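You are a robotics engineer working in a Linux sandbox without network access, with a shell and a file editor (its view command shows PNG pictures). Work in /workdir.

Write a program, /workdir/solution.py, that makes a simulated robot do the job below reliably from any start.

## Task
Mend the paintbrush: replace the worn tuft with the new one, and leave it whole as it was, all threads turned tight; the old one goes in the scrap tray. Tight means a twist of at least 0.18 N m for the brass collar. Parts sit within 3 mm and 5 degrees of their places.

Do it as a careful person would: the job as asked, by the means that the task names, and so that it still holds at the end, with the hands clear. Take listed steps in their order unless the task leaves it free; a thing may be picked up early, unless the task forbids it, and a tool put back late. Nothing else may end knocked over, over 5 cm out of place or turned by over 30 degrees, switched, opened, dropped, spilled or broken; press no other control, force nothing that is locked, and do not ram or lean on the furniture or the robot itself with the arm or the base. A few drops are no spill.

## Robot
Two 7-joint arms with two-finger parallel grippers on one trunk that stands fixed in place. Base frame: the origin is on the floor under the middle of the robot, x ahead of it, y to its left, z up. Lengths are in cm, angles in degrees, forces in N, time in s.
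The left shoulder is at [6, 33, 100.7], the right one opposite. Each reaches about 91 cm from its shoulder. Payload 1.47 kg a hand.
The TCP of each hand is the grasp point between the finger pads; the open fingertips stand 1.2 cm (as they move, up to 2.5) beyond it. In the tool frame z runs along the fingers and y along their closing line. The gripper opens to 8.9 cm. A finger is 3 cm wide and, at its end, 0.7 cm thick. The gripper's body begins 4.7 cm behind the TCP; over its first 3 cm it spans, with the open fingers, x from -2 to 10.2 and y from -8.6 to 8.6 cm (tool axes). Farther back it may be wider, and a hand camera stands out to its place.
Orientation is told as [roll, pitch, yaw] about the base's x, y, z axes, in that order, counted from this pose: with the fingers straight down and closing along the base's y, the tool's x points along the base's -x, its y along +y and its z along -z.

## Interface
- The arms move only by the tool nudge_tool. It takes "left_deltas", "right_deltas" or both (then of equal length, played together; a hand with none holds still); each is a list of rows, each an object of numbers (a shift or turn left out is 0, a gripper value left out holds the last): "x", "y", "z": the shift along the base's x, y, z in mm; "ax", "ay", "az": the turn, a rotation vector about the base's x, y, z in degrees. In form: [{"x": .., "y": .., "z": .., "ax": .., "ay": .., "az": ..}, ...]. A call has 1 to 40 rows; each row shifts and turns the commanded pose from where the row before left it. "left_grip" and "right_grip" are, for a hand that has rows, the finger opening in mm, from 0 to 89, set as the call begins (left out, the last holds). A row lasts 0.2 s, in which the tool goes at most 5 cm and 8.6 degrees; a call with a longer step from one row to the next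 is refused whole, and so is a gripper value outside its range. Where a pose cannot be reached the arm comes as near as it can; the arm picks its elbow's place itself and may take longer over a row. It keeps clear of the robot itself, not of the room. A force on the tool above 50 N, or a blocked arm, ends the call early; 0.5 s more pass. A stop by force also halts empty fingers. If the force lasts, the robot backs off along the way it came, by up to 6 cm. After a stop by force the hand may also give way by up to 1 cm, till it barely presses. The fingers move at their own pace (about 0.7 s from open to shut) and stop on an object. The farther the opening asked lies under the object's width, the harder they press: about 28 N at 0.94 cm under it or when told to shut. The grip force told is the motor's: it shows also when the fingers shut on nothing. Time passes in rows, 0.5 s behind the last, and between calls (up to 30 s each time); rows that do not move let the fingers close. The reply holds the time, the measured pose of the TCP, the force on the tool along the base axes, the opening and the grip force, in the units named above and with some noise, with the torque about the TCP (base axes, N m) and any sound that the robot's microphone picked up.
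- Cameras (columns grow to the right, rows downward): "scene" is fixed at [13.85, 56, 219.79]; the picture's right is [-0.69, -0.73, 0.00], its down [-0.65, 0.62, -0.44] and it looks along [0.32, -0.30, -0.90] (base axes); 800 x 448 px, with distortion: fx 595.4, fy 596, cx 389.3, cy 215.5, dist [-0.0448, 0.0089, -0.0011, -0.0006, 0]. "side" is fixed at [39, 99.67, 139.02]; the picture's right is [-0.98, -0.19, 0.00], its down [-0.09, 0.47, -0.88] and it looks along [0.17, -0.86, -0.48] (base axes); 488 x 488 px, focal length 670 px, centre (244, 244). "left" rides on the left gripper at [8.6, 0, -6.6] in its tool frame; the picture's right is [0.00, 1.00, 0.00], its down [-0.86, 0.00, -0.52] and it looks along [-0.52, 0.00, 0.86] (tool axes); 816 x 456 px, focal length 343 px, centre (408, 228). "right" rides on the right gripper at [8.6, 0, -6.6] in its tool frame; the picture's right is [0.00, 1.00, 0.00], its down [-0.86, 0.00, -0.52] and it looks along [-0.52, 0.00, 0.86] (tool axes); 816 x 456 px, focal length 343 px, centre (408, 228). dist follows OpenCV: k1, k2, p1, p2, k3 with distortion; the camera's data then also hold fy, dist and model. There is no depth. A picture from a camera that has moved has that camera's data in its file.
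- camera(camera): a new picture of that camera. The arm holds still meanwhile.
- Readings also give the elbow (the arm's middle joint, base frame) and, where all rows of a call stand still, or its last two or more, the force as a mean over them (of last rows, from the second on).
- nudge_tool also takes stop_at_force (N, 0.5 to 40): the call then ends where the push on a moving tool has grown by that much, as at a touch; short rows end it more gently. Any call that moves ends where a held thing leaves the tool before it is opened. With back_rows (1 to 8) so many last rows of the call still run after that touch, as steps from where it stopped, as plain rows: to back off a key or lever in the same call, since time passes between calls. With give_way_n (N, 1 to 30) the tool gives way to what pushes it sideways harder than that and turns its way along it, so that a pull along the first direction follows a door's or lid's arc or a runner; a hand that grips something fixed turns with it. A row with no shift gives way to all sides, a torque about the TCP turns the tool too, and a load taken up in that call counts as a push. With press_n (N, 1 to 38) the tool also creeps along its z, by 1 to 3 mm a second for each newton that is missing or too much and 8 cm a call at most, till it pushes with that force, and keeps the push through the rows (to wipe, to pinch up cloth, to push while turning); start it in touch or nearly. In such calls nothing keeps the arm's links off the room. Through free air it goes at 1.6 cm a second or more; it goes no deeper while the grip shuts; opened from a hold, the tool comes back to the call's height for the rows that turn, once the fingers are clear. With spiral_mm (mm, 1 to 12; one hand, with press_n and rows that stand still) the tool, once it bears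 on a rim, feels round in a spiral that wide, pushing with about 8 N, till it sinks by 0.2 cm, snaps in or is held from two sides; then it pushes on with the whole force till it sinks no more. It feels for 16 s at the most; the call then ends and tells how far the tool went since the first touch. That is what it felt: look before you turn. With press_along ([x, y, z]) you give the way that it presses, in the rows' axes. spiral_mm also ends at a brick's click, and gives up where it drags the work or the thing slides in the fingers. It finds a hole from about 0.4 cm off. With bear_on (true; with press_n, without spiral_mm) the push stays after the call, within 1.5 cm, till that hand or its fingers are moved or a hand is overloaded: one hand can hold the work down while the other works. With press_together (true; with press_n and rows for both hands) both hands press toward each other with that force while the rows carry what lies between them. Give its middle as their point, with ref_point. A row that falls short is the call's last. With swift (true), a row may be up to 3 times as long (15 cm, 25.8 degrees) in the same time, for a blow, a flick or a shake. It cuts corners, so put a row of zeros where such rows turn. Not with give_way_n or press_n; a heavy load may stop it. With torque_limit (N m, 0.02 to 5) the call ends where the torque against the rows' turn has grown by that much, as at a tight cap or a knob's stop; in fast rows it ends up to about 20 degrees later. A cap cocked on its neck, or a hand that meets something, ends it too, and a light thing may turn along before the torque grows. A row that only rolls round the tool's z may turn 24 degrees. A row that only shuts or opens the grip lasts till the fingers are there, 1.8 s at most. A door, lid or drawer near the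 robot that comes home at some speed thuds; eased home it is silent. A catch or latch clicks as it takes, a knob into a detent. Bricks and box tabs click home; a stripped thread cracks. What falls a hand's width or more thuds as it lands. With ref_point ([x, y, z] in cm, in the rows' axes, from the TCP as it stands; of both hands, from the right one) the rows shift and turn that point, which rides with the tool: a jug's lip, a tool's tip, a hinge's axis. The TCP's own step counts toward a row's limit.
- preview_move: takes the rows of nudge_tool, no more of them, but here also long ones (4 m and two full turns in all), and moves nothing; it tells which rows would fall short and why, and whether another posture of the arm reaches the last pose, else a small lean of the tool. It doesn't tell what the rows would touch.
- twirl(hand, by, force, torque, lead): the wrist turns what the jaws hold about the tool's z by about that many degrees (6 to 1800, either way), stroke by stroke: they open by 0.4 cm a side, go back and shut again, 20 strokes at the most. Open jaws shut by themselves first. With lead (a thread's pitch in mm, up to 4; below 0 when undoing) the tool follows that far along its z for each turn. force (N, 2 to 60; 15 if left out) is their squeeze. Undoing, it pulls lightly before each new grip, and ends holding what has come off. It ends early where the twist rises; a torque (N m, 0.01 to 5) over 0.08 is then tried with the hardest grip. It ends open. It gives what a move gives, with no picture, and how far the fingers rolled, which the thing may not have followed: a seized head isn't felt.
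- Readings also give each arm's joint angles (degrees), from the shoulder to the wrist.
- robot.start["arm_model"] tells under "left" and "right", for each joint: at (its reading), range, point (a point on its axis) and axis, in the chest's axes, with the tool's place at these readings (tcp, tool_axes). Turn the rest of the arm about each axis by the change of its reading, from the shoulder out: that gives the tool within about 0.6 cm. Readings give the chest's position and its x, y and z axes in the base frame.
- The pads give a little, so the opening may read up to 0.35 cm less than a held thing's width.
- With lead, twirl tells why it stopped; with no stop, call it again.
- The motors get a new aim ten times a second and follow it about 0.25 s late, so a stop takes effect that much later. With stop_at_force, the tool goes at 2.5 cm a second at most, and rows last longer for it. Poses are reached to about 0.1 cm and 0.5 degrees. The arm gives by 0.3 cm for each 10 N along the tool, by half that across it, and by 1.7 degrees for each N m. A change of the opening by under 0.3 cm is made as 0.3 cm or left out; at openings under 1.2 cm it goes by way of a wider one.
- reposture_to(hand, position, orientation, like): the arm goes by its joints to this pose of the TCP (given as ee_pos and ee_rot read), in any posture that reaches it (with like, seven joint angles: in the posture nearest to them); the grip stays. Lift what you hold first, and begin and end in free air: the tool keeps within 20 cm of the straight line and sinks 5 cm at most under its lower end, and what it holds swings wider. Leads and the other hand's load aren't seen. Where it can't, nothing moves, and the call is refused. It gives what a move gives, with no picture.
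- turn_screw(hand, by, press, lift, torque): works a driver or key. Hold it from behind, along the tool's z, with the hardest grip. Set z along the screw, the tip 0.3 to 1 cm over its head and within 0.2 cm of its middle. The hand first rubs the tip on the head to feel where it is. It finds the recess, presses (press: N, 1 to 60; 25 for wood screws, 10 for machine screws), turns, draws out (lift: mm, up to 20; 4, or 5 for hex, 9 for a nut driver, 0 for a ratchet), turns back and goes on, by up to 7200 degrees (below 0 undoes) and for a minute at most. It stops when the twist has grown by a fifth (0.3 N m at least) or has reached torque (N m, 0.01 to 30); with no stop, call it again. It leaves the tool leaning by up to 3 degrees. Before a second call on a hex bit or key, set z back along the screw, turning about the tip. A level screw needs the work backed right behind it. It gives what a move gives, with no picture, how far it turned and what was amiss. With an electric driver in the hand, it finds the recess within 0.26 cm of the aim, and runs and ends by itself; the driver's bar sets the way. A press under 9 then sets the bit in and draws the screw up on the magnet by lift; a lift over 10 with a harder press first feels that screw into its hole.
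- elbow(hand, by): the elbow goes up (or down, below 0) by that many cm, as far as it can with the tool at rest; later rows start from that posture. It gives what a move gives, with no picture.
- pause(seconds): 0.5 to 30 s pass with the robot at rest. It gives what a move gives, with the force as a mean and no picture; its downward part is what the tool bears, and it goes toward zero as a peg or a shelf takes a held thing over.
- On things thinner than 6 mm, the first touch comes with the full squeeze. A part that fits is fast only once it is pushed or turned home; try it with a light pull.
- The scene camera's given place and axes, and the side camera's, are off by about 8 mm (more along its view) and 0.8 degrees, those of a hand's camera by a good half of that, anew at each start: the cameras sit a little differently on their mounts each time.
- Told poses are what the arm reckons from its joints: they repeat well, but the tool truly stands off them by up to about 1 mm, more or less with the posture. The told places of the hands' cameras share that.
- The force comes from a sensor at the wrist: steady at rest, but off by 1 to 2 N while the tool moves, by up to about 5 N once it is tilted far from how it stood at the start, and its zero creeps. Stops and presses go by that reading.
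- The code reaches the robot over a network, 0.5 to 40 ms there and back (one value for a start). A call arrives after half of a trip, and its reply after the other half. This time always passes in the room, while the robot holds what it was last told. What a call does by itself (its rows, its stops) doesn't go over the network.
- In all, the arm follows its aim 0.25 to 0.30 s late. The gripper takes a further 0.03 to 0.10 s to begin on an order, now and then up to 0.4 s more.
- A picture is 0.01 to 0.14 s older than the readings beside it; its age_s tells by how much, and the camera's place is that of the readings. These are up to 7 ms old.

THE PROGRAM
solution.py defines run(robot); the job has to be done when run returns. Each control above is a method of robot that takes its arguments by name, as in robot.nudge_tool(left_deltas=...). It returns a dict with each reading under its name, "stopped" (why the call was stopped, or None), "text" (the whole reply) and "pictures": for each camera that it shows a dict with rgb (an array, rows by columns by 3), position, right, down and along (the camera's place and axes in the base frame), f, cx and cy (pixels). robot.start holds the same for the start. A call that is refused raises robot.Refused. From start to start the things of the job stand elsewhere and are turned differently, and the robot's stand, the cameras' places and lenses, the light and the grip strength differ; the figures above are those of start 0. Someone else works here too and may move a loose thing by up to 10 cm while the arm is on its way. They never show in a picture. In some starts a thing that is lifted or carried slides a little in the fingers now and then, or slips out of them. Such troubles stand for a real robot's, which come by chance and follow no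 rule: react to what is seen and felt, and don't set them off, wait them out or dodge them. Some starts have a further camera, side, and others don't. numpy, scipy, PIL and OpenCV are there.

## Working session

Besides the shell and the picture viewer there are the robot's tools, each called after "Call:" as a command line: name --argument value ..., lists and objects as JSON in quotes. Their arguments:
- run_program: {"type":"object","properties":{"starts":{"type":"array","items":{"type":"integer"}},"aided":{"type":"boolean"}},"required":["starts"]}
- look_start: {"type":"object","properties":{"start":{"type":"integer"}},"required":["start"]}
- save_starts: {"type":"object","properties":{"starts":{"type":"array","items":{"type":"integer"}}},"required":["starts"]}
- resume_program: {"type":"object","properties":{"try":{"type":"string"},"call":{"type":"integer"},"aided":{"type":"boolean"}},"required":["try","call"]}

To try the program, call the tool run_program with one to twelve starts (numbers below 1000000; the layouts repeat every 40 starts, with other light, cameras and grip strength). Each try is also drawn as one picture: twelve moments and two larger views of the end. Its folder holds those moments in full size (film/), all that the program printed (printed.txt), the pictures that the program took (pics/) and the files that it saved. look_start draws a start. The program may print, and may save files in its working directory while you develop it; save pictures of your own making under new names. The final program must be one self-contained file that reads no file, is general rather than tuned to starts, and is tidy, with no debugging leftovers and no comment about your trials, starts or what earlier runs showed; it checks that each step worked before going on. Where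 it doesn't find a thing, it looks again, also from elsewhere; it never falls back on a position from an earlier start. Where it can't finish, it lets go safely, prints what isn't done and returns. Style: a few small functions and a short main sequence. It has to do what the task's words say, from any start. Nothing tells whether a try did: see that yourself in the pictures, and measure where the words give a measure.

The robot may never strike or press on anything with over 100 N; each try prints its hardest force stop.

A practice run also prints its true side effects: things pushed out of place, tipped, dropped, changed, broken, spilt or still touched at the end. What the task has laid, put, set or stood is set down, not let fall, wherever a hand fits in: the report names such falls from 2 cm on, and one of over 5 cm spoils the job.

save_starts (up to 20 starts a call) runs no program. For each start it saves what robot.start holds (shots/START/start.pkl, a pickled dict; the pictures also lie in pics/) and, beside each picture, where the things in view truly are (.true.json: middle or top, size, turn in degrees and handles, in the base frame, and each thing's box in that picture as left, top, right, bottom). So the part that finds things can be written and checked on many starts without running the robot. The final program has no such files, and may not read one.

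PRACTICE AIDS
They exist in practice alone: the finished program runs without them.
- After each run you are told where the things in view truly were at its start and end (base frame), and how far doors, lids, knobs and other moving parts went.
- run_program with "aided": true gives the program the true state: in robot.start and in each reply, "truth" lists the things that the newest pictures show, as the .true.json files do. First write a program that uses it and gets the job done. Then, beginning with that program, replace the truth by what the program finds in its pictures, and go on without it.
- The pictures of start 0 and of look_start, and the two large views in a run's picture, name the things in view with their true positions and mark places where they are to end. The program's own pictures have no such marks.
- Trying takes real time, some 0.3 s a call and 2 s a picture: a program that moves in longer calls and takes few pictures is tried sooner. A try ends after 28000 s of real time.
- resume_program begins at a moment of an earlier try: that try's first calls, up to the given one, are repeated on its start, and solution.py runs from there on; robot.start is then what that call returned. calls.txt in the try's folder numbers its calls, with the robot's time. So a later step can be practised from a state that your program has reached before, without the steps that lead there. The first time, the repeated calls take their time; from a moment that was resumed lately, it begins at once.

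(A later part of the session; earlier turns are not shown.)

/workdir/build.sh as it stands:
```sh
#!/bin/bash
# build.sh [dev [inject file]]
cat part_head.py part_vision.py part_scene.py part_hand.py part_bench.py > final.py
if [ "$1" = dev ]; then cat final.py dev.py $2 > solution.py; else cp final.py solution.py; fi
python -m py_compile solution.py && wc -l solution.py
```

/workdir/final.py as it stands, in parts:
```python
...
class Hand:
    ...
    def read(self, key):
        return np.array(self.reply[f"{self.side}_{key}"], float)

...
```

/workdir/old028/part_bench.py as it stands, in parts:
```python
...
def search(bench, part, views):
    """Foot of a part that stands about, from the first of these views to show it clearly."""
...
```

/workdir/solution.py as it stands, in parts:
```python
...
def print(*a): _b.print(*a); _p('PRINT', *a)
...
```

Call:
run_program --starts '[2017,2023,2038,2041,2044]' --aided true

```text
start 2017: the program ran to its end; ended at 475 s after 315 calls; force stops 0; side effects: none; picture: runs/056_start2017/film.png
truly, at the start (base frame, cm): new tuft middle [57.6, -16.2, 77.7], turned 17.0 degrees; twine bridle middle [60.0, 6.0, 87.9], turned -90.0 degrees; brass collar middle [60.0, 6.0, 85.8], turned -90.0 degrees; worn tuft middle [60.0, 6.0, 88.2], turned -90.0 degrees; scrap tray top [56.4, 19.9, 74.4], turned -83.0 degrees; paintbrush handle middle [60.0, 6.0, 79.9], turned -90.0 degrees; scrap tray middle [56.4, 19.9, 75.3], turned -83.0 degrees
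truly, at the end (base frame, cm): new tuft middle [60.0, 6.0, 88.2], turned 29.0 degrees; twine bridle middle [59.9, 5.9, 87.9], turned -90.0 degrees; brass collar middle [60.0, 6.0, 85.8], turned 123.0 degrees; worn tuft middle [56.4, 20.0, 78.1], turned -78.0 degrees; scrap tray top [56.4, 19.9, 74.4], turned -83.0 degrees; madder red t-shirt middle [48.2, 55.4, 76.6], its own corners (two of the hem, then the upper outer ends) [[50.0, 54.6, 74.1], [46.6, 60.5, 74.1], [44.4, 64.1, 74.5], [54.8, 48.1, 74.1]], the middle of its top edge [48.2, 66.9, 74.1], 24% lying open; brush stock middle [51.1, -38.0, 75.1], turned -90.0 degrees; locking peg middle [64.1, -40.1, 76.5], turned -90.0 degrees; short cane middle [68.7, -44.2, 77.8], turned -90.0 degrees; short cane middle [68.7, -40.1, 77.8], turned -90.0 degrees; locking peg middle [64.1, -31.9, 76.5], turned -90.0 degrees; short cane middle [68.7, -36.0, 77.8], turned -90.0 degrees; short cane middle [68.7, -31.9, 77.8], turned -90.0 degrees; brush yoke middle [52.0, -73.0, 74.5], turned -87.0 degrees; short cane middle [68.7, -27.8, 77.8], turned -90.0 degrees; rake brush leaflet middle [84.4, -55.0, 87.3], turned -90.0 degrees
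The brush is mended.

start 2023: the program ran to its end; ended at 453 s after 306 calls; force stops 0; side effects: none; picture: runs/056_start2023/film.png
truly, at the start (base frame, cm): new tuft middle [63.9, -18.7, 77.7], turned 132.0 degrees; twine bridle middle [60.0, -9.0, 87.9], turned -90.0 degrees; brass collar middle [60.0, -9.0, 85.8], turned -90.0 degrees; worn tuft middle [60.0, -9.0, 88.2], turned -90.0 degrees; scrap tray top [62.7, 8.9, 74.4], turned -69.0 degrees; paintbrush handle middle [60.0, -9.0, 79.9], turned -90.0 degrees; scrap tray middle [62.7, 8.9, 75.3], turned -69.0 degrees; madder red t-shirt middle [48.2, 40.4, 76.6], its own corners (two of the hem, then the upper outer ends) [[50.0, 39.7, 74.1], [46.6, 45.5, 74.1], [44.4, 49.1, 74.5], [54.8, 33.1, 74.1]], the middle of its top edge [48.2, 51.9, 74.1], 24% lying open
truly, at the end (base frame, cm): new tuft middle [60.0, -9.0, 88.2], turned -130.0 degrees; twine bridle middle [60.1, -9.0, 87.9], turned -76.0 degrees; brass collar middle [60.0, -9.0, 85.8], turned -96.0 degrees; worn tuft middle [62.5, 9.0, 78.1], turned -77.0 degrees; scrap tray top [62.7, 8.9, 74.4], turned -69.0 degrees; brush stock middle [51.1, -53.0, 75.1], turned -90.0 degrees; madder red t-shirt middle [48.2, 40.4, 76.6], its own corners (two of the hem, then the upper outer ends) [[50.0, 39.7, 74.1], [46.6, 45.5, 74.1], [44.4, 49.1, 74.5], [54.8, 33.1, 74.1]], the middle of its top edge [48.2, 51.9, 74.1], 24% lying open; locking peg middle [64.1, -46.9, 76.5], turned -90.0 degrees; locking peg middle [64.1, -55.1, 76.5], turned -90.0 degrees; short cane middle [68.7, -51.0, 77.8], turned -90.0 degrees; short cane middle [68.7, -46.9, 77.8], turned -90.0 degrees; short cane middle [68.7, -55.1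, 77.8], turned -90.0 degrees; short cane middle [68.7, -42.8, 77.8], turned -90.0 degrees; short cane middle [68.7, -59.2, 77.8], turned -90.0 degrees; rake brush leaflet middle [84.4, -70.0, 87.3], turned -90.0 degrees
The brush is mended.

start 2038: the program ran to its end; ended at 473 s after 312 calls; force stops 0; side effects: none; picture: runs/056_start2038/film.png
truly, at the start (base frame, cm): new tuft middle [45.5, -12.9, 77.7], turned 150.0 degrees; twine bridle middle [60.0, 1.0, 87.9], turned -90.0 degrees; brass collar middle [60.0, 1.0, 85.8], turned -90.0 degrees; worn tuft middle [60.0, 1.0, 88.2], turned -90.0 degrees; scrap tray top [61.5, 20.0, 74.4], turned -93.0 degrees; paintbrush handle middle [60.0, 1.0, 79.9], turned -90.0 degrees
truly, at the end (base frame, cm): new tuft middle [60.0, 1.1, 88.2], turned 164.0 degrees; twine bridle middle [60.0, 1.1, 87.9], turned -90.0 degrees; brass collar middle [60.0, 1.0, 85.8], turned 68.0 degrees; worn tuft middle [61.5, 20.1, 78.1], turned -72.0 degrees; scrap tray top [61.5, 20.0, 74.4], turned -93.0 degrees; madder red t-shirt middle [48.2, 50.4, 76.6], its own corners (two of the hem, then the upper outer ends) [[50.0, 49.7, 74.1], [46.6, 55.5, 74.1], [44.4, 59.1, 74.5], [54.8, 43.1, 74.1]], the middle of its top edge [48.1, 61.9, 74.1], 24% lying open; brush stock middle [51.1, -43.0, 75.1], turned -90.0 degrees; locking peg middle [64.1, -45.1, 76.5], turned -90.0 degrees; short cane middle [68.7, -49.2, 77.8], turned -90.0 degrees; short cane middle [68.7, -45.1, 77.8], turned -90.0 degrees; locking peg middle [64.1, -36.9, 76.5], turned -90.0 degrees; short cane middle [68.7, -41.0, 77.8], turned -90.0 degrees; short cane middle [68.7, -36.9, 77.8], turned -90.0 degrees; short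 cane middle [68.7, -32.8, 77.8], turned -90.0 degrees; brush yoke middle [52.0, -78.0, 74.5], turned -87.0 degrees; rake brush leaflet middle [84.4, -60.0, 87.3], turned -90.0 degrees
The brush is mended.

start 2041: the program ran to its end; ended at 492 s after 322 calls; force stops 0; side effects: none; picture: runs/056_start2041/film.png
truly, at the start (base frame, cm): new tuft middle [66.2, -15.5, 77.7], turned -69.0 degrees; twine bridle middle [60.0, 6.0, 87.9], turned -90.0 degrees; brass collar middle [60.0, 6.0, 85.8], turned -90.0 degrees; worn tuft middle [60.0, 6.0, 88.2], turned -90.0 degrees; scrap tray top [62.7, 25.1, 74.4], turned -86.0 degrees; paintbrush handle middle [60.0, 6.0, 79.9], turned -90.0 degrees; locking peg middle [64.1, -31.9, 76.5], turned -90.0 degrees; brush stock middle [51.1, -38.0, 75.1], turned -90.0 degrees; short cane middle [68.7, -27.8, 77.8], turned -90.0 degrees; short cane middle [68.7, -31.9, 77.8], turned -90.0 degrees; locking peg middle [64.1, -40.1, 76.5], turned -90.0 degrees; short cane middle [68.7, -36.0, 77.8], turned -90.0 degrees
truly, at the end (base frame, cm): new tuft middle [60.0, 6.0, 88.2], turned -52.0 degrees; twine bridle middle [60.0, 6.0, 87.9], turned -90.0 degrees; brass collar middle [60.0, 6.0, 85.8], turned 63.0 degrees; worn tuft middle [62.6, 25.4, 78.1], turned -72.0 degrees; scrap tray top [62.7, 25.1, 74.4], turned -86.0 degrees; madder red t-shirt middle [48.2, 55.4, 76.6], its own corners (two of the hem, then the upper outer ends) [[50.0, 54.7, 74.1], [46.6, 60.5, 74.1], [44.4, 64.1, 74.5], [54.8, 48.1, 74.1]], the middle of its top edge [48.1, 66.9, 74.1], 24% lying open; brush stock middle [51.1, -38.0, 75.1], turned -90.0 degrees; locking peg middle [64.1, -40.1, 76.5],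 turned -90.0 degrees; short cane middle [68.7, -44.2, 77.8], turned -90.0 degrees; short cane middle [68.7, -40.1, 77.8], turned -90.0 degrees; locking peg middle [64.1, -31.9, 76.5], turned -90.0 degrees; short cane middle [68.7, -36.0, 77.8], turned -90.0 degrees; short cane middle [68.7, -31.9, 77.8], turned -90.0 degrees; brush yoke middle [52.0, -73.0, 74.5], turned -87.0 degrees; short cane middle [68.7, -27.8, 77.8], turned -90.0 degrees; rake brush leaflet middle [84.4, -55.0, 87.3], turned -90.0 degrees
The brush is mended.

start 2044: the program ran to its end; ended at 506 s after 320 calls; force stops 0; side effects: none; picture: runs/056_start2044/film.png
truly, at the start (base frame, cm): new tuft middle [63.9, -10.8, 77.7], turned 116.0 degrees; twine bridle middle [60.0, 1.0, 87.9], turned -90.0 degrees; brass collar middle [60.0, 1.0, 85.8], turned -90.0 degrees; worn tuft middle [60.0, 1.0, 88.2], turned -90.0 degrees; scrap tray top [64.5, 17.0, 74.4], turned -115.0 degrees; paintbrush handle middle [60.0, 1.0, 79.9], turned -90.0 degrees
truly, at the end (base frame, cm): new tuft middle [60.0, 1.0, 88.2], turned 130.0 degrees; twine bridle middle [60.1, 1.0, 87.9], turned -90.0 degrees; brass collar middle [60.0, 1.0, 85.8], turned 59.0 degrees; worn tuft middle [64.4, 17.1, 78.1], turned -25.0 degrees; scrap tray top [64.5, 17.0, 74.4], turned -115.0 degrees; madder red t-shirt middle [48.2, 50.4, 76.6], its own corners (two of the hem, then the upper outer ends) [[50.0, 49.6, 74.1], [46.6, 55.5, 74.1], [44.4, 59.1, 74.5], [54.8, 43.1, 74.1]], the middle of its top edge [48.2, 61.9, 74.1], 24% lying open; brush stock middle [51.1, -43.0, 75.1], turned -90.0 degrees; locking peg middle [64.1, -45.1, 76.5], turned -90.0 degrees; short cane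 middle [68.7, -49.2, 77.8], turned -90.0 degrees; short cane middle [68.7, -45.1, 77.8], turned -90.0 degrees; locking peg middle [64.1, -36.9, 76.5], turned -90.0 degrees; short cane middle [68.7, -41.0, 77.8], turned -90.0 degrees; short cane middle [68.7, -36.9, 77.8], turned -90.0 degrees; short cane middle [68.7, -32.8, 77.8], turned -90.0 degrees; brush yoke middle [52.0, -78.0, 74.5], turned -87.0 degrees; rake brush leaflet middle [84.4, -60.0, 87.3], turned -90.0 degrees
The brush is mended.
```

```bash
cd /workdir && ./build.sh && cmp final.py solution.py && awk 'length>110' solution.py; python -m pyflakes solution.py 2>&1 | head; python - <<'EOF'
import ast,re,collections
src=open('/workdir/solution.py').read(); t=ast.parse(src)
names=[n.name for n in ast.walk(t) if isinstance(n,(ast.FunctionDef,ast.ClassDef))]+[x.id for n in t.body if isinstance(n,ast.Assign) for x in n.targets if isinstance(x,ast.Name)]
names+=[a.asname or a.name for n in t.body if isinstance(n,(ast.Import,ast.ImportFrom)) for a in n.names]
print('unused:',[n for n in names if len(re.findall(r'\b'+n+r'\b',src))<2])
print('longest:',sorted([(n.end_lineno-n.lineno+1,n.name) for n in ast.walk(t) if isinstance(n,ast.FunctionDef)])[-6:])
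print([l for l in src.split('\n') if re.search(r'open\(|truth|debug|start \d|pickle',l)])
EOF
mkdir -p old057 && cp part_*.py final.py old057/; md5sum solution.py
```

```text
1016 solution.py
python3.13: No module named pyflakes
unused: ['run']
longest: [(17, 'put_on'), (18, 'unscrew'), (19, 'fit_pose'), (19, 'recover'), (23, 'calibrate'), (24, 'run')]
[]
99ca675285fecc3e15eca48df368a7bc  solution.py
```

Call:
run_program --starts '[2050,2051,2052,2053,2054,2055,2056,2057,2058,2059]'

```text
start 2050: the program ran to its end; ended at 457 s after 311 calls; force stops 0; side effects: none; picture: runs/057_start2050/film.png
truly, at the start (base frame, cm): new tuft middle [47.3, 0.5, 77.7], turned 0.0 degrees; twine bridle middle [60.0, -9.0, 87.9], turned -90.0 degrees; brass collar middle [60.0, -9.0, 85.8], turned -90.0 degrees; worn tuft middle [60.0, -9.0, 88.2], turned -90.0 degrees; scrap tray top [58.3, 7.2, 74.4], turned -105.0 degrees; scrap tray middle [58.3, 7.2, 75.3], turned -105.0 degrees; paintbrush handle middle [60.0, -9.0, 79.9], turned -90.0 degrees; madder red t-shirt middle [48.2, 40.4, 76.6], its own corners (two of the hem, then the upper outer ends) [[50.0, 39.7, 74.1], [46.6, 45.5, 74.1], [44.4, 49.1, 74.5], [54.8, 33.1, 74.1]], the middle of its top edge [48.2, 51.9, 74.1], 24% lying open
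truly, at the end (base frame, cm): new tuft middle [60.0, -9.0, 88.2], turned -16.0 degrees; twine bridle middle [60.0, -8.9, 87.9], turned -111.0 degrees; brass collar middle [60.0, -9.0, 85.8], turned -96.0 degrees; worn tuft middle [58.2, 7.3, 78.1], turned -77.0 degrees; scrap tray top [58.3, 7.2, 74.4], turned -105.0 degrees; brush stock middle [51.1, -53.0, 75.1], turned -90.0 degrees; madder red t-shirt middle [48.2, 40.4, 76.6], its own corners (two of the hem, then the upper outer ends) [[50.0, 39.7, 74.1], [46.6, 45.5, 74.1], [44.4, 49.1, 74.5], [54.8, 33.1, 74.1]], the middle of its top edge [48.2, 51.9, 74.1], 24% lying open; locking peg middle [64.1, -46.9, 76.5], turned -90.0 degrees; locking peg middle [64.1, -55.1, 76.5], turned -90.0 degrees; short cane middle [68.7, -51.0, 77.8], turned -90.0 degrees; short cane middle [68.7, -46.9, 77.8], turned -90.0 degrees; short cane middle [68.7, -55.1, 77.8], turned -90.0 degrees; short cane middle [68.7, -42.8, 77.8], turned -90.0 degrees; short cane middle [68.7, -59.2, 77.8], turned -90.0 degrees; rake brush leaflet middle [84.4, -70.0, 87.3], turned -90.0 degrees
The brush is mended.

start 2051: the program ran to its end; ended at 491 s after 317 calls; force stops 0; side effects: none; picture: runs/057_start2051/film.png
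truly, at the start (base frame, cm): new tuft middle [64.0, -10.8, 77.7], turned -156.0 degrees; twine bridle middle [65.0, 1.0, 87.9], turned -90.0 degrees; brass collar middle [65.0, 1.0, 85.8], turned -90.0 degrees; worn tuft middle [65.0, 1.0, 88.2], turned -90.0 degrees; scrap tray top [64.1, 19.0, 74.4], turned -107.0 degrees
truly, at the end (base frame, cm): new tuft middle [65.0, 1.0, 88.2], turned 136.0 degrees; twine bridle middle [65.0, 1.0, 87.9], turned -90.0 degrees; brass collar middle [65.0, 1.0, 85.8], turned 61.0 degrees; worn tuft middle [64.2, 19.2, 78.1], turned -75.0 degrees; scrap tray top [64.1, 19.0, 74.4], turned -107.0 degrees; madder red t-shirt middle [53.2, 50.4, 76.6], its own corners (two of the hem, then the upper outer ends) [[55.0, 49.6, 74.1], [51.6, 55.5, 74.1], [49.4, 59.1, 74.5], [59.8, 43.1, 74.1]], the middle of its top edge [53.2, 61.9, 74.1], 24% lying open; brush stock middle [56.1, -43.0, 75.1], turned -90.0 degrees; locking peg middle [69.1, -45.1, 76.5], turned -90.0 degrees; locking peg middle [69.1, -36.9, 76.5], turned -90.0 degrees; short cane middle [73.7, -49.2, 77.8], turned -90.0 degrees; short cane middle [73.7, -45.1, 77.8], turned -90.0 degrees; short cane middle [73.7, -41.0, 77.8], turned -90.0 degrees; short cane middle [73.7, -36.9, 77.8], turned -90.0 degrees; short cane middle [73.7, -32.8, 77.8], turned -90.0 degrees; brush yoke middle [57.0, -78.0, 74.5], turned -87.0 degrees; scrap tray middle [64.1, 19.0, 75.3], turned -107.0 degrees
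The brush is mended.

start 2052: the program ran to its end; ended at 491 s after 338 calls; force stops 0; side effects: none; picture: runs/057_start2052/film.png
truly, at the start (base frame, cm): new tuft middle [56.6, 6.1, 77.7], turned -111.0 degrees; twine bridle middle [65.0, 1.0, 87.9], turned -90.0 degrees; brass collar middle [65.0, 1.0, 85.8], turned -90.0 degrees; worn tuft middle [65.0, 1.0, 88.2], turned -90.0 degrees; scrap tray top [59.7, 18.9, 74.4], turned -60.0 degrees; paintbrush handle middle [65.0, 1.0, 79.9], turned -90.0 degrees; brush stock middle [56.1, -43.0, 75.1], turned -90.0 degrees; locking peg middle [69.1, -36.9, 76.5], turned -90.0 degrees; scrap tray middle [59.7, 18.9, 75.3], turned -60.0 degrees
truly, at the end (base frame, cm): new tuft middle [65.0, 1.1, 88.2], turned -135.0 degrees; twine bridle middle [64.9, 1.0, 87.9], turned -60.0 degrees; brass collar middle [65.0, 1.0, 85.8], turned 61.0 degrees; worn tuft middle [59.7, 18.9, 78.1], turned -76.0 degrees; scrap tray top [59.7, 18.9, 74.4], turned -60.0 degrees; madder red t-shirt middle [53.2, 50.4, 76.6], its own corners (two of the hem, then the upper outer ends) [[55.0, 49.7, 74.1], [51.6, 55.5, 74.1], [49.4, 59.1, 74.5], [59.8, 43.1, 74.1]], the middle of its top edge [53.1, 61.9, 74.1], 24% lying open; brush stock middle [56.1, -43.0, 75.1], turned -90.0 degrees; locking peg middle [69.1, -45.1, 76.5], turned -90.0 degrees; locking peg middle [69.1, -36.9, 76.5], turned -90.0 degrees; short cane middle [73.7, -49.2, 77.8], turned -90.0 degrees; short cane middle [73.7, -45.1, 77.8], turned -90.0 degrees; short cane middle [73.7, -41.0, 77.8], turned -90.0 degrees; short cane middle [73.7, -36.9, 77.8], turned -90.0 degrees; short cane middle [73.7, -32.8, 77.8], turned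 -90.0 degrees; brush yoke middle [57.0, -78.0, 74.5], turned -87.0 degrees; scrap tray middle [59.7, 18.9, 75.3], turned -60.0 degrees
The brush is mended.

start 2053: the program ran to its end; ended at 523 s after 376 calls; force stops 0; side effects: none; picture: runs/057_start2053/film.png
truly, at the start (base frame, cm): new tuft middle [53.4, -25.8, 77.7], turned -175.0 degrees; twine bridle middle [60.0, -4.0, 87.9], turned -90.0 degrees; brass collar middle [60.0, -4.0, 85.8], turned -90.0 degrees; worn tuft middle [60.0, -4.0, 88.2], turned -90.0 degrees; scrap tray top [60.7, 14.7, 74.4], turned -73.0 degrees; paintbrush handle middle [60.0, -4.0, 79.9], turned -90.0 degrees
truly, at the end (base frame, cm): new tuft middle [60.0, -4.0, 88.2], turned -159.0 degrees; clamp ring middle [59.9, -4.0, 86.1], turned -91.0 degrees; twine bridle middle [60.0, -4.1, 87.9], turned -90.0 degrees; brass collar middle [60.0, -4.0, 85.8], turned -91.0 degrees; worn tuft middle [60.6, 14.9, 78.1], turned -74.0 degrees; scrap tray top [60.7, 14.7, 74.4], turned -73.0 degrees; madder red t-shirt middle [48.2, 45.4, 76.6], its own corners (two of the hem, then the upper outer ends) [[50.0, 44.6, 74.1], [46.6, 50.5, 74.1], [44.4, 54.1, 74.5], [54.8, 38.1, 74.1]], the middle of its top edge [48.2, 56.9, 74.1], 24% lying open; brush stock middle [51.1, -48.0, 75.1], turned -90.0 degrees; locking peg middle [64.1, -50.1, 76.5], turned -90.0 degrees; locking peg middle [64.1, -41.9, 76.5], turned -90.0 degrees; short cane middle [68.7, -50.1, 77.8], turned -90.0 degrees; short cane middle [68.7, -46.0, 77.8], turned -90.0 degrees; short cane middle [68.7, -54.2, 77.8], turned -90.0 degrees; short cane middle [68.7, -41.9, 77.8], turned -90.0 degrees; short cane middle [68.7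, -37.8, 77.8], turned -90.0 degrees; rake brush leaflet middle [84.4, -65.0, 87.3], turned -90.0 degrees
The brush is mended.

start 2054: the program ran to its end; ended at 449 s after 299 calls; force stops 0; side effects: none; picture: runs/057_start2054/film.png
truly, at the start (base frame, cm): new tuft middle [58.5, -14.4, 77.7], turned 121.0 degrees; twine bridle middle [65.0, 1.0, 87.9], turned -90.0 degrees; brass collar middle [65.0, 1.0, 85.8], turned -90.0 degrees; worn tuft middle [65.0, 1.0, 88.2], turned -90.0 degrees; scrap tray top [54.8, 15.8, 74.4], turned -123.0 degrees; scrap tray middle [54.8, 15.8, 75.3], turned -123.0 degrees; paintbrush handle middle [65.0, 1.0, 79.9], turned -90.0 degrees; madder red t-shirt middle [53.2, 50.4, 76.6], its own corners (two of the hem, then the upper outer ends) [[55.0, 49.6, 74.1], [51.6, 55.5, 74.1], [49.4, 59.1, 74.5], [59.8, 43.1, 74.1]], the middle of its top edge [53.2, 61.9, 74.1], 24% lying open
truly, at the end (base frame, cm): new tuft middle [65.0, 1.0, 88.2], turned 133.0 degrees; twine bridle middle [65.0, 0.9, 87.9], turned -90.0 degrees; brass collar middle [65.0, 1.0, 85.8], turned 82.0 degrees; worn tuft middle [54.8, 16.0, 78.1], turned 30.0 degrees; scrap tray top [54.8, 15.8, 74.4], turned -123.0 degrees; madder red t-shirt middle [53.2, 50.4, 76.6], its own corners (two of the hem, then the upper outer ends) [[55.0, 49.6, 74.1], [51.6, 55.5, 74.1], [49.4, 59.1, 74.5], [59.8, 43.1, 74.1]], the middle of its top edge [53.2, 61.9, 74.1], 24% lying open; brush stock middle [56.1, -43.0, 75.1], turned -90.0 degrees; locking peg middle [69.1, -45.1, 76.5], turned -90.0 degrees; locking peg middle [69.1, -36.9, 76.5], turned -90.0 degrees; short cane middle [73.7, -49.2, 77.8], turned -90.0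 degrees; short cane middle [73.7, -45.1, 77.8], turned -90.0 degrees; short cane middle [73.7, -41.0, 77.8], turned -90.0 degrees; short cane middle [73.7, -36.9, 77.8], turned -90.0 degrees; short cane middle [73.7, -32.8, 77.8], turned -90.0 degrees; brush yoke middle [57.0, -78.0, 74.5], turned -87.0 degrees; scrap tray middle [54.8, 15.8, 75.3], turned -123.0 degrees
The brush is mended.

start 2055: the program ran to its end; ended at 462 s after 311 calls; force stops 0; side effects: none; picture: runs/057_start2055/film.png
truly, at the start (base frame, cm): new tuft middle [74.4, -2.2, 77.7], turned 0.0 degrees; twine bridle middle [65.0, -9.0, 87.9], turned -90.0 degrees; brass collar middle [65.0, -9.0, 85.8], turned -90.0 degrees; worn tuft middle [65.0, -9.0, 88.2], turned -90.0 degrees; scrap tray top [58.8, 6.7, 74.4], turned -94.0 degrees; scrap tray middle [58.8, 6.7, 75.3], turned -94.0 degrees; madder red t-shirt middle [53.2, 40.4, 76.6], its own corners (two of the hem, then the upper outer ends) [[55.0, 39.7, 74.1], [51.6, 45.5, 74.1], [49.4, 49.1, 74.5], [59.8, 33.1, 74.1]], the middle of its top edge [53.2, 51.9, 74.1], 24% lying open; paintbrush handle middle [65.0, -9.0, 79.9], turned -90.0 degrees
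truly, at the end (base frame, cm): new tuft middle [65.0, -9.0, 88.2], turned 4.0 degrees; twine bridle middle [64.9, -9.0, 87.9], turned -89.0 degrees; brass collar middle [65.0, -9.0, 85.8], turned -98.0 degrees; worn tuft middle [58.7, 6.8, 78.1], turned -76.0 degrees; scrap tray top [58.8, 6.7, 74.4], turned -94.0 degrees; madder red t-shirt middle [53.2, 40.4, 76.6], its own corners (two of the hem, then the upper outer ends) [[55.0, 39.7, 74.1], [51.6, 45.5, 74.1], [49.4, 49.1, 74.5], [59.8, 33.1, 74.1]], the middle of its top edge [53.2, 51.9, 74.1], 24% lying open; brush stock middle [56.1, -53.0, 75.1], turned -90.0 degrees; locking peg middle [69.1, -46.9, 76.5], turned -90.0 degrees; locking peg middle [69.1, -55.1, 76.5], turned -90.0 degrees; short cane middle [73.7, -51.0, 77.8], turned -90.0 degrees; short cane middle [73.7, -46.9, 77.8], turned -90.0 degrees; short cane middle [73.7, -55.1, 77.8], turned -90.0 degrees; short cane middle [73.7, -42.8, 77.8], turned -90.0 degrees; short cane middle [73.7, -59.2, 77.8], turned -90.0 degrees
The brush is mended.

start 2056: the program ran to its end; ended at 537 s after 350 calls; force stops 0; side effects: none; picture: runs/057_start2056/film.png
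truly, at the start (base frame, cm): new tuft middle [69.6, -7.0, 77.7], turned 154.0 degrees; twine bridle middle [60.0, -9.0, 87.9], turned -90.0 degrees; brass collar middle [60.0, -9.0, 85.8], turned -90.0 degrees; worn tuft middle [60.0, -9.0, 88.2], turned -90.0 degrees; scrap tray top [57.8, 11.0, 74.4], turned -94.0 degrees; paintbrush handle middle [60.0, -9.0, 79.9], turned -90.0 degrees; scrap tray middle [57.8, 11.0, 75.3], turned -94.0 degrees
truly, at the end (base frame, cm): new tuft middle [60.0, -9.0, 88.2], turned -124.0 degrees; twine bridle middle [60.0, -8.9, 87.9], turned -89.0 degrees; brass collar middle [60.0, -9.0, 85.8], turned -119.0 degrees; worn tuft middle [57.2, 10.9, 78.1], turned -72.0 degrees; scrap tray top [57.8, 11.0, 74.4], turned -94.0 degrees; madder red t-shirt middle [48.2, 40.4, 76.6], its own corners (two of the hem, then the upper outer ends) [[50.0, 39.7, 74.1], [46.6, 45.5, 74.1], [44.4, 49.1, 74.5], [54.8, 33.1, 74.1]], the middle of its top edge [48.2, 51.9, 74.1], 24% lying open; brush stock middle [51.1, -53.0, 75.1], turned -90.0 degrees; locking peg middle [64.1, -46.9, 76.5], turned -90.0 degrees; locking peg middle [64.1, -55.1, 76.5], turned -90.0 degrees; short cane middle [68.7, -51.0, 77.8], turned -90.0 degrees; short cane middle [68.7, -46.9, 77.8], turned -90.0 degrees; short cane middle [68.7, -55.1, 77.8], turned -90.0 degrees; short cane middle [68.7, -42.8, 77.8], turned -90.0 degrees; short cane middle [68.7, -59.2, 77.8], turned -90.0 degrees; rake brush leaflet middle [84.4, -70.0, 87.3], turned -90.0 degrees
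Trying again: the brass collar is not where it was.
The brush is mended.

start 2057: the program ran to its end; ended at 473 s after 317 calls; force stops 0; side effects: none; picture: runs/057_start2057/film.png
truly, at the start (base frame, cm): new tuft middle [57.7, -16.1, 77.7], turned 17.0 degrees; twine bridle middle [60.0, 6.0, 87.9], turned -90.0 degrees; brass collar middle [60.0, 6.0, 85.8], turned -90.0 degrees; worn tuft middle [60.0, 6.0, 88.2], turned -90.0 degrees; scrap tray top [56.4, 20.0, 74.4], turned -83.0 degrees; paintbrush handle middle [60.0, 6.0, 79.9], turned -90.0 degrees; scrap tray middle [56.4, 20.0, 75.3], turned -83.0 degrees
truly, at the end (base frame, cm): new tuft middle [60.0, 6.1, 88.2], turned 44.0 degrees; twine bridle middle [60.1, 6.1, 87.9], turned -91.0 degrees; brass collar middle [60.0, 6.0, 85.8], turned 121.0 degrees; worn tuft middle [56.3, 20.1, 78.1], turned -78.0 degrees; scrap tray top [56.4, 20.0, 74.4], turned -83.0 degrees; madder red t-shirt middle [48.2, 55.4, 76.6], its own corners (two of the hem, then the upper outer ends) [[50.0, 54.7, 74.1], [46.6, 60.5, 74.1], [44.4, 64.1, 74.5], [54.8, 48.1, 74.1]], the middle of its top edge [48.1, 66.9, 74.1], 24% lying open; brush stock middle [51.1, -38.0, 75.1], turned -90.0 degrees; locking peg middle [64.1, -40.1, 76.5], turned -90.0 degrees; short cane middle [68.7, -44.2, 77.8], turned -90.0 degrees; short cane middle [68.7, -40.1, 77.8], turned -90.0 degrees; locking peg middle [64.1, -31.9, 76.5], turned -90.0 degrees; short cane middle [68.7, -36.0, 77.8], turned -90.0 degrees; short cane middle [68.7, -31.9, 77.8], turned -90.0 degrees; brush yoke middle [52.0, -73.0, 74.5], turned -87.0 degrees; short cane middle [68.7, -27.8, 77.8], turned -90.0 degrees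; rake brush leaflet middle [84.4, -55.0, 87.3], turned -90.0 degrees
The brush is mended.

start 2058: the program ran to its end; ended at 460 s after 313 calls; force stops 0; side effects: none; picture: runs/057_start2058/film.png
truly, at the start (base frame, cm): new tuft middle [57.1, -17.6, 77.7], turned -7.0 degrees; twine bridle middle [60.0, 1.0, 87.9], turned -90.0 degrees; brass collar middle [60.0, 1.0, 85.8], turned -90.0 degrees; worn tuft middle [60.0, 1.0, 88.2], turned -90.0 degrees; scrap tray top [52.4, 14.6, 74.4], turned -86.0 degrees; scrap tray middle [52.4, 14.6, 75.3], turned -86.0 degrees; paintbrush handle middle [60.0, 1.0, 79.9], turned -90.0 degrees
truly, at the end (base frame, cm): new tuft middle [60.0, 1.0, 88.2], turned 5.0 degrees; twine bridle middle [60.0, 1.0, 87.9], turned -90.0 degrees; brass collar middle [60.0, 1.0, 85.8], turned 99.0 degrees; worn tuft middle [52.4, 14.7, 78.1], turned -80.0 degrees; scrap tray top [52.4, 14.6, 74.4], turned -86.0 degrees; madder red t-shirt middle [48.2, 50.4, 76.6], its own corners (two of the hem, then the upper outer ends) [[50.0, 49.6, 74.1], [46.6, 55.5, 74.1], [44.4, 59.1, 74.5], [54.8, 43.1, 74.1]], the middle of its top edge [48.2, 61.9, 74.1], 24% lying open; brush stock middle [51.1, -43.0, 75.1], turned -90.0 degrees; locking peg middle [64.1, -45.1, 76.5], turned -90.0 degrees; short cane middle [68.7, -49.2, 77.8], turned -90.0 degrees; short cane middle [68.7, -45.1, 77.8], turned -90.0 degrees; locking peg middle [64.1, -36.9, 76.5], turned -90.0 degrees; short cane middle [68.7, -41.0, 77.8], turned -90.0 degrees; short cane middle [68.7, -36.9, 77.8], turned -90.0 degrees; short cane middle [68.7, -32.8, 77.8], turned -90.0 degrees; brush yoke middle [52.0, -78.0, 74.5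], turned -87.0 degrees; rake brush leaflet middle [84.4, -60.0, 87.3], turned -90.0 degrees
The brush is mended.

start 2059: the program ran to its end; ended at 438 s after 295 calls; force stops 0; side effects: none; picture: runs/057_start2059/film.png
truly, at the start (base frame, cm): new tuft middle [47.8, -12.3, 77.7], turned -159.0 degrees; twine bridle middle [60.0, -9.0, 87.9], turned -90.0 degrees; brass collar middle [60.0, -9.0, 85.8], turned -90.0 degrees; worn tuft middle [60.0, -9.0, 88.2], turned -90.0 degrees; scrap tray top [64.7, 5.1, 74.4], turned -94.0 degrees; paintbrush handle middle [60.0, -9.0, 79.9], turned -90.0 degrees
truly, at the end (base frame, cm): new tuft middle [60.0, -9.0, 88.2], turned -160.0 degrees; twine bridle middle [60.0, -8.9, 87.9], turned -141.0 degrees; brass collar middle [60.0, -9.0, 85.8], turned -97.0 degrees; worn tuft middle [64.7, 5.3, 78.1], turned -81.0 degrees; scrap tray top [64.7, 5.1, 74.4], turned -94.0 degrees; madder red t-shirt middle [48.2, 40.4, 76.6], its own corners (two of the hem, then the upper outer ends) [[50.0, 39.7, 74.1], [46.6, 45.5, 74.1], [44.4, 49.1, 74.5], [54.8, 33.1, 74.1]], the middle of its top edge [48.2, 51.9, 74.1], 24% lying open; brush stock middle [51.1, -53.0, 75.1], turned -90.0 degrees; locking peg middle [64.1, -46.9, 76.5], turned -90.0 degrees; locking peg middle [64.1, -55.1, 76.5], turned -90.0 degrees; short cane middle [68.7, -51.0, 77.8], turned -90.0 degrees; short cane middle [68.7, -46.9, 77.8], turned -90.0 degrees; short cane middle [68.7, -55.1, 77.8], turned -90.0 degrees; short cane middle [68.7, -42.8, 77.8], turned -90.0 degrees; short cane middle [68.7, -59.2, 77.8], turned -90.0 degrees; rake brush leaflet middle [84.4, -70.0, 87.3], turned -90.0 degrees
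The brush is mended.
```

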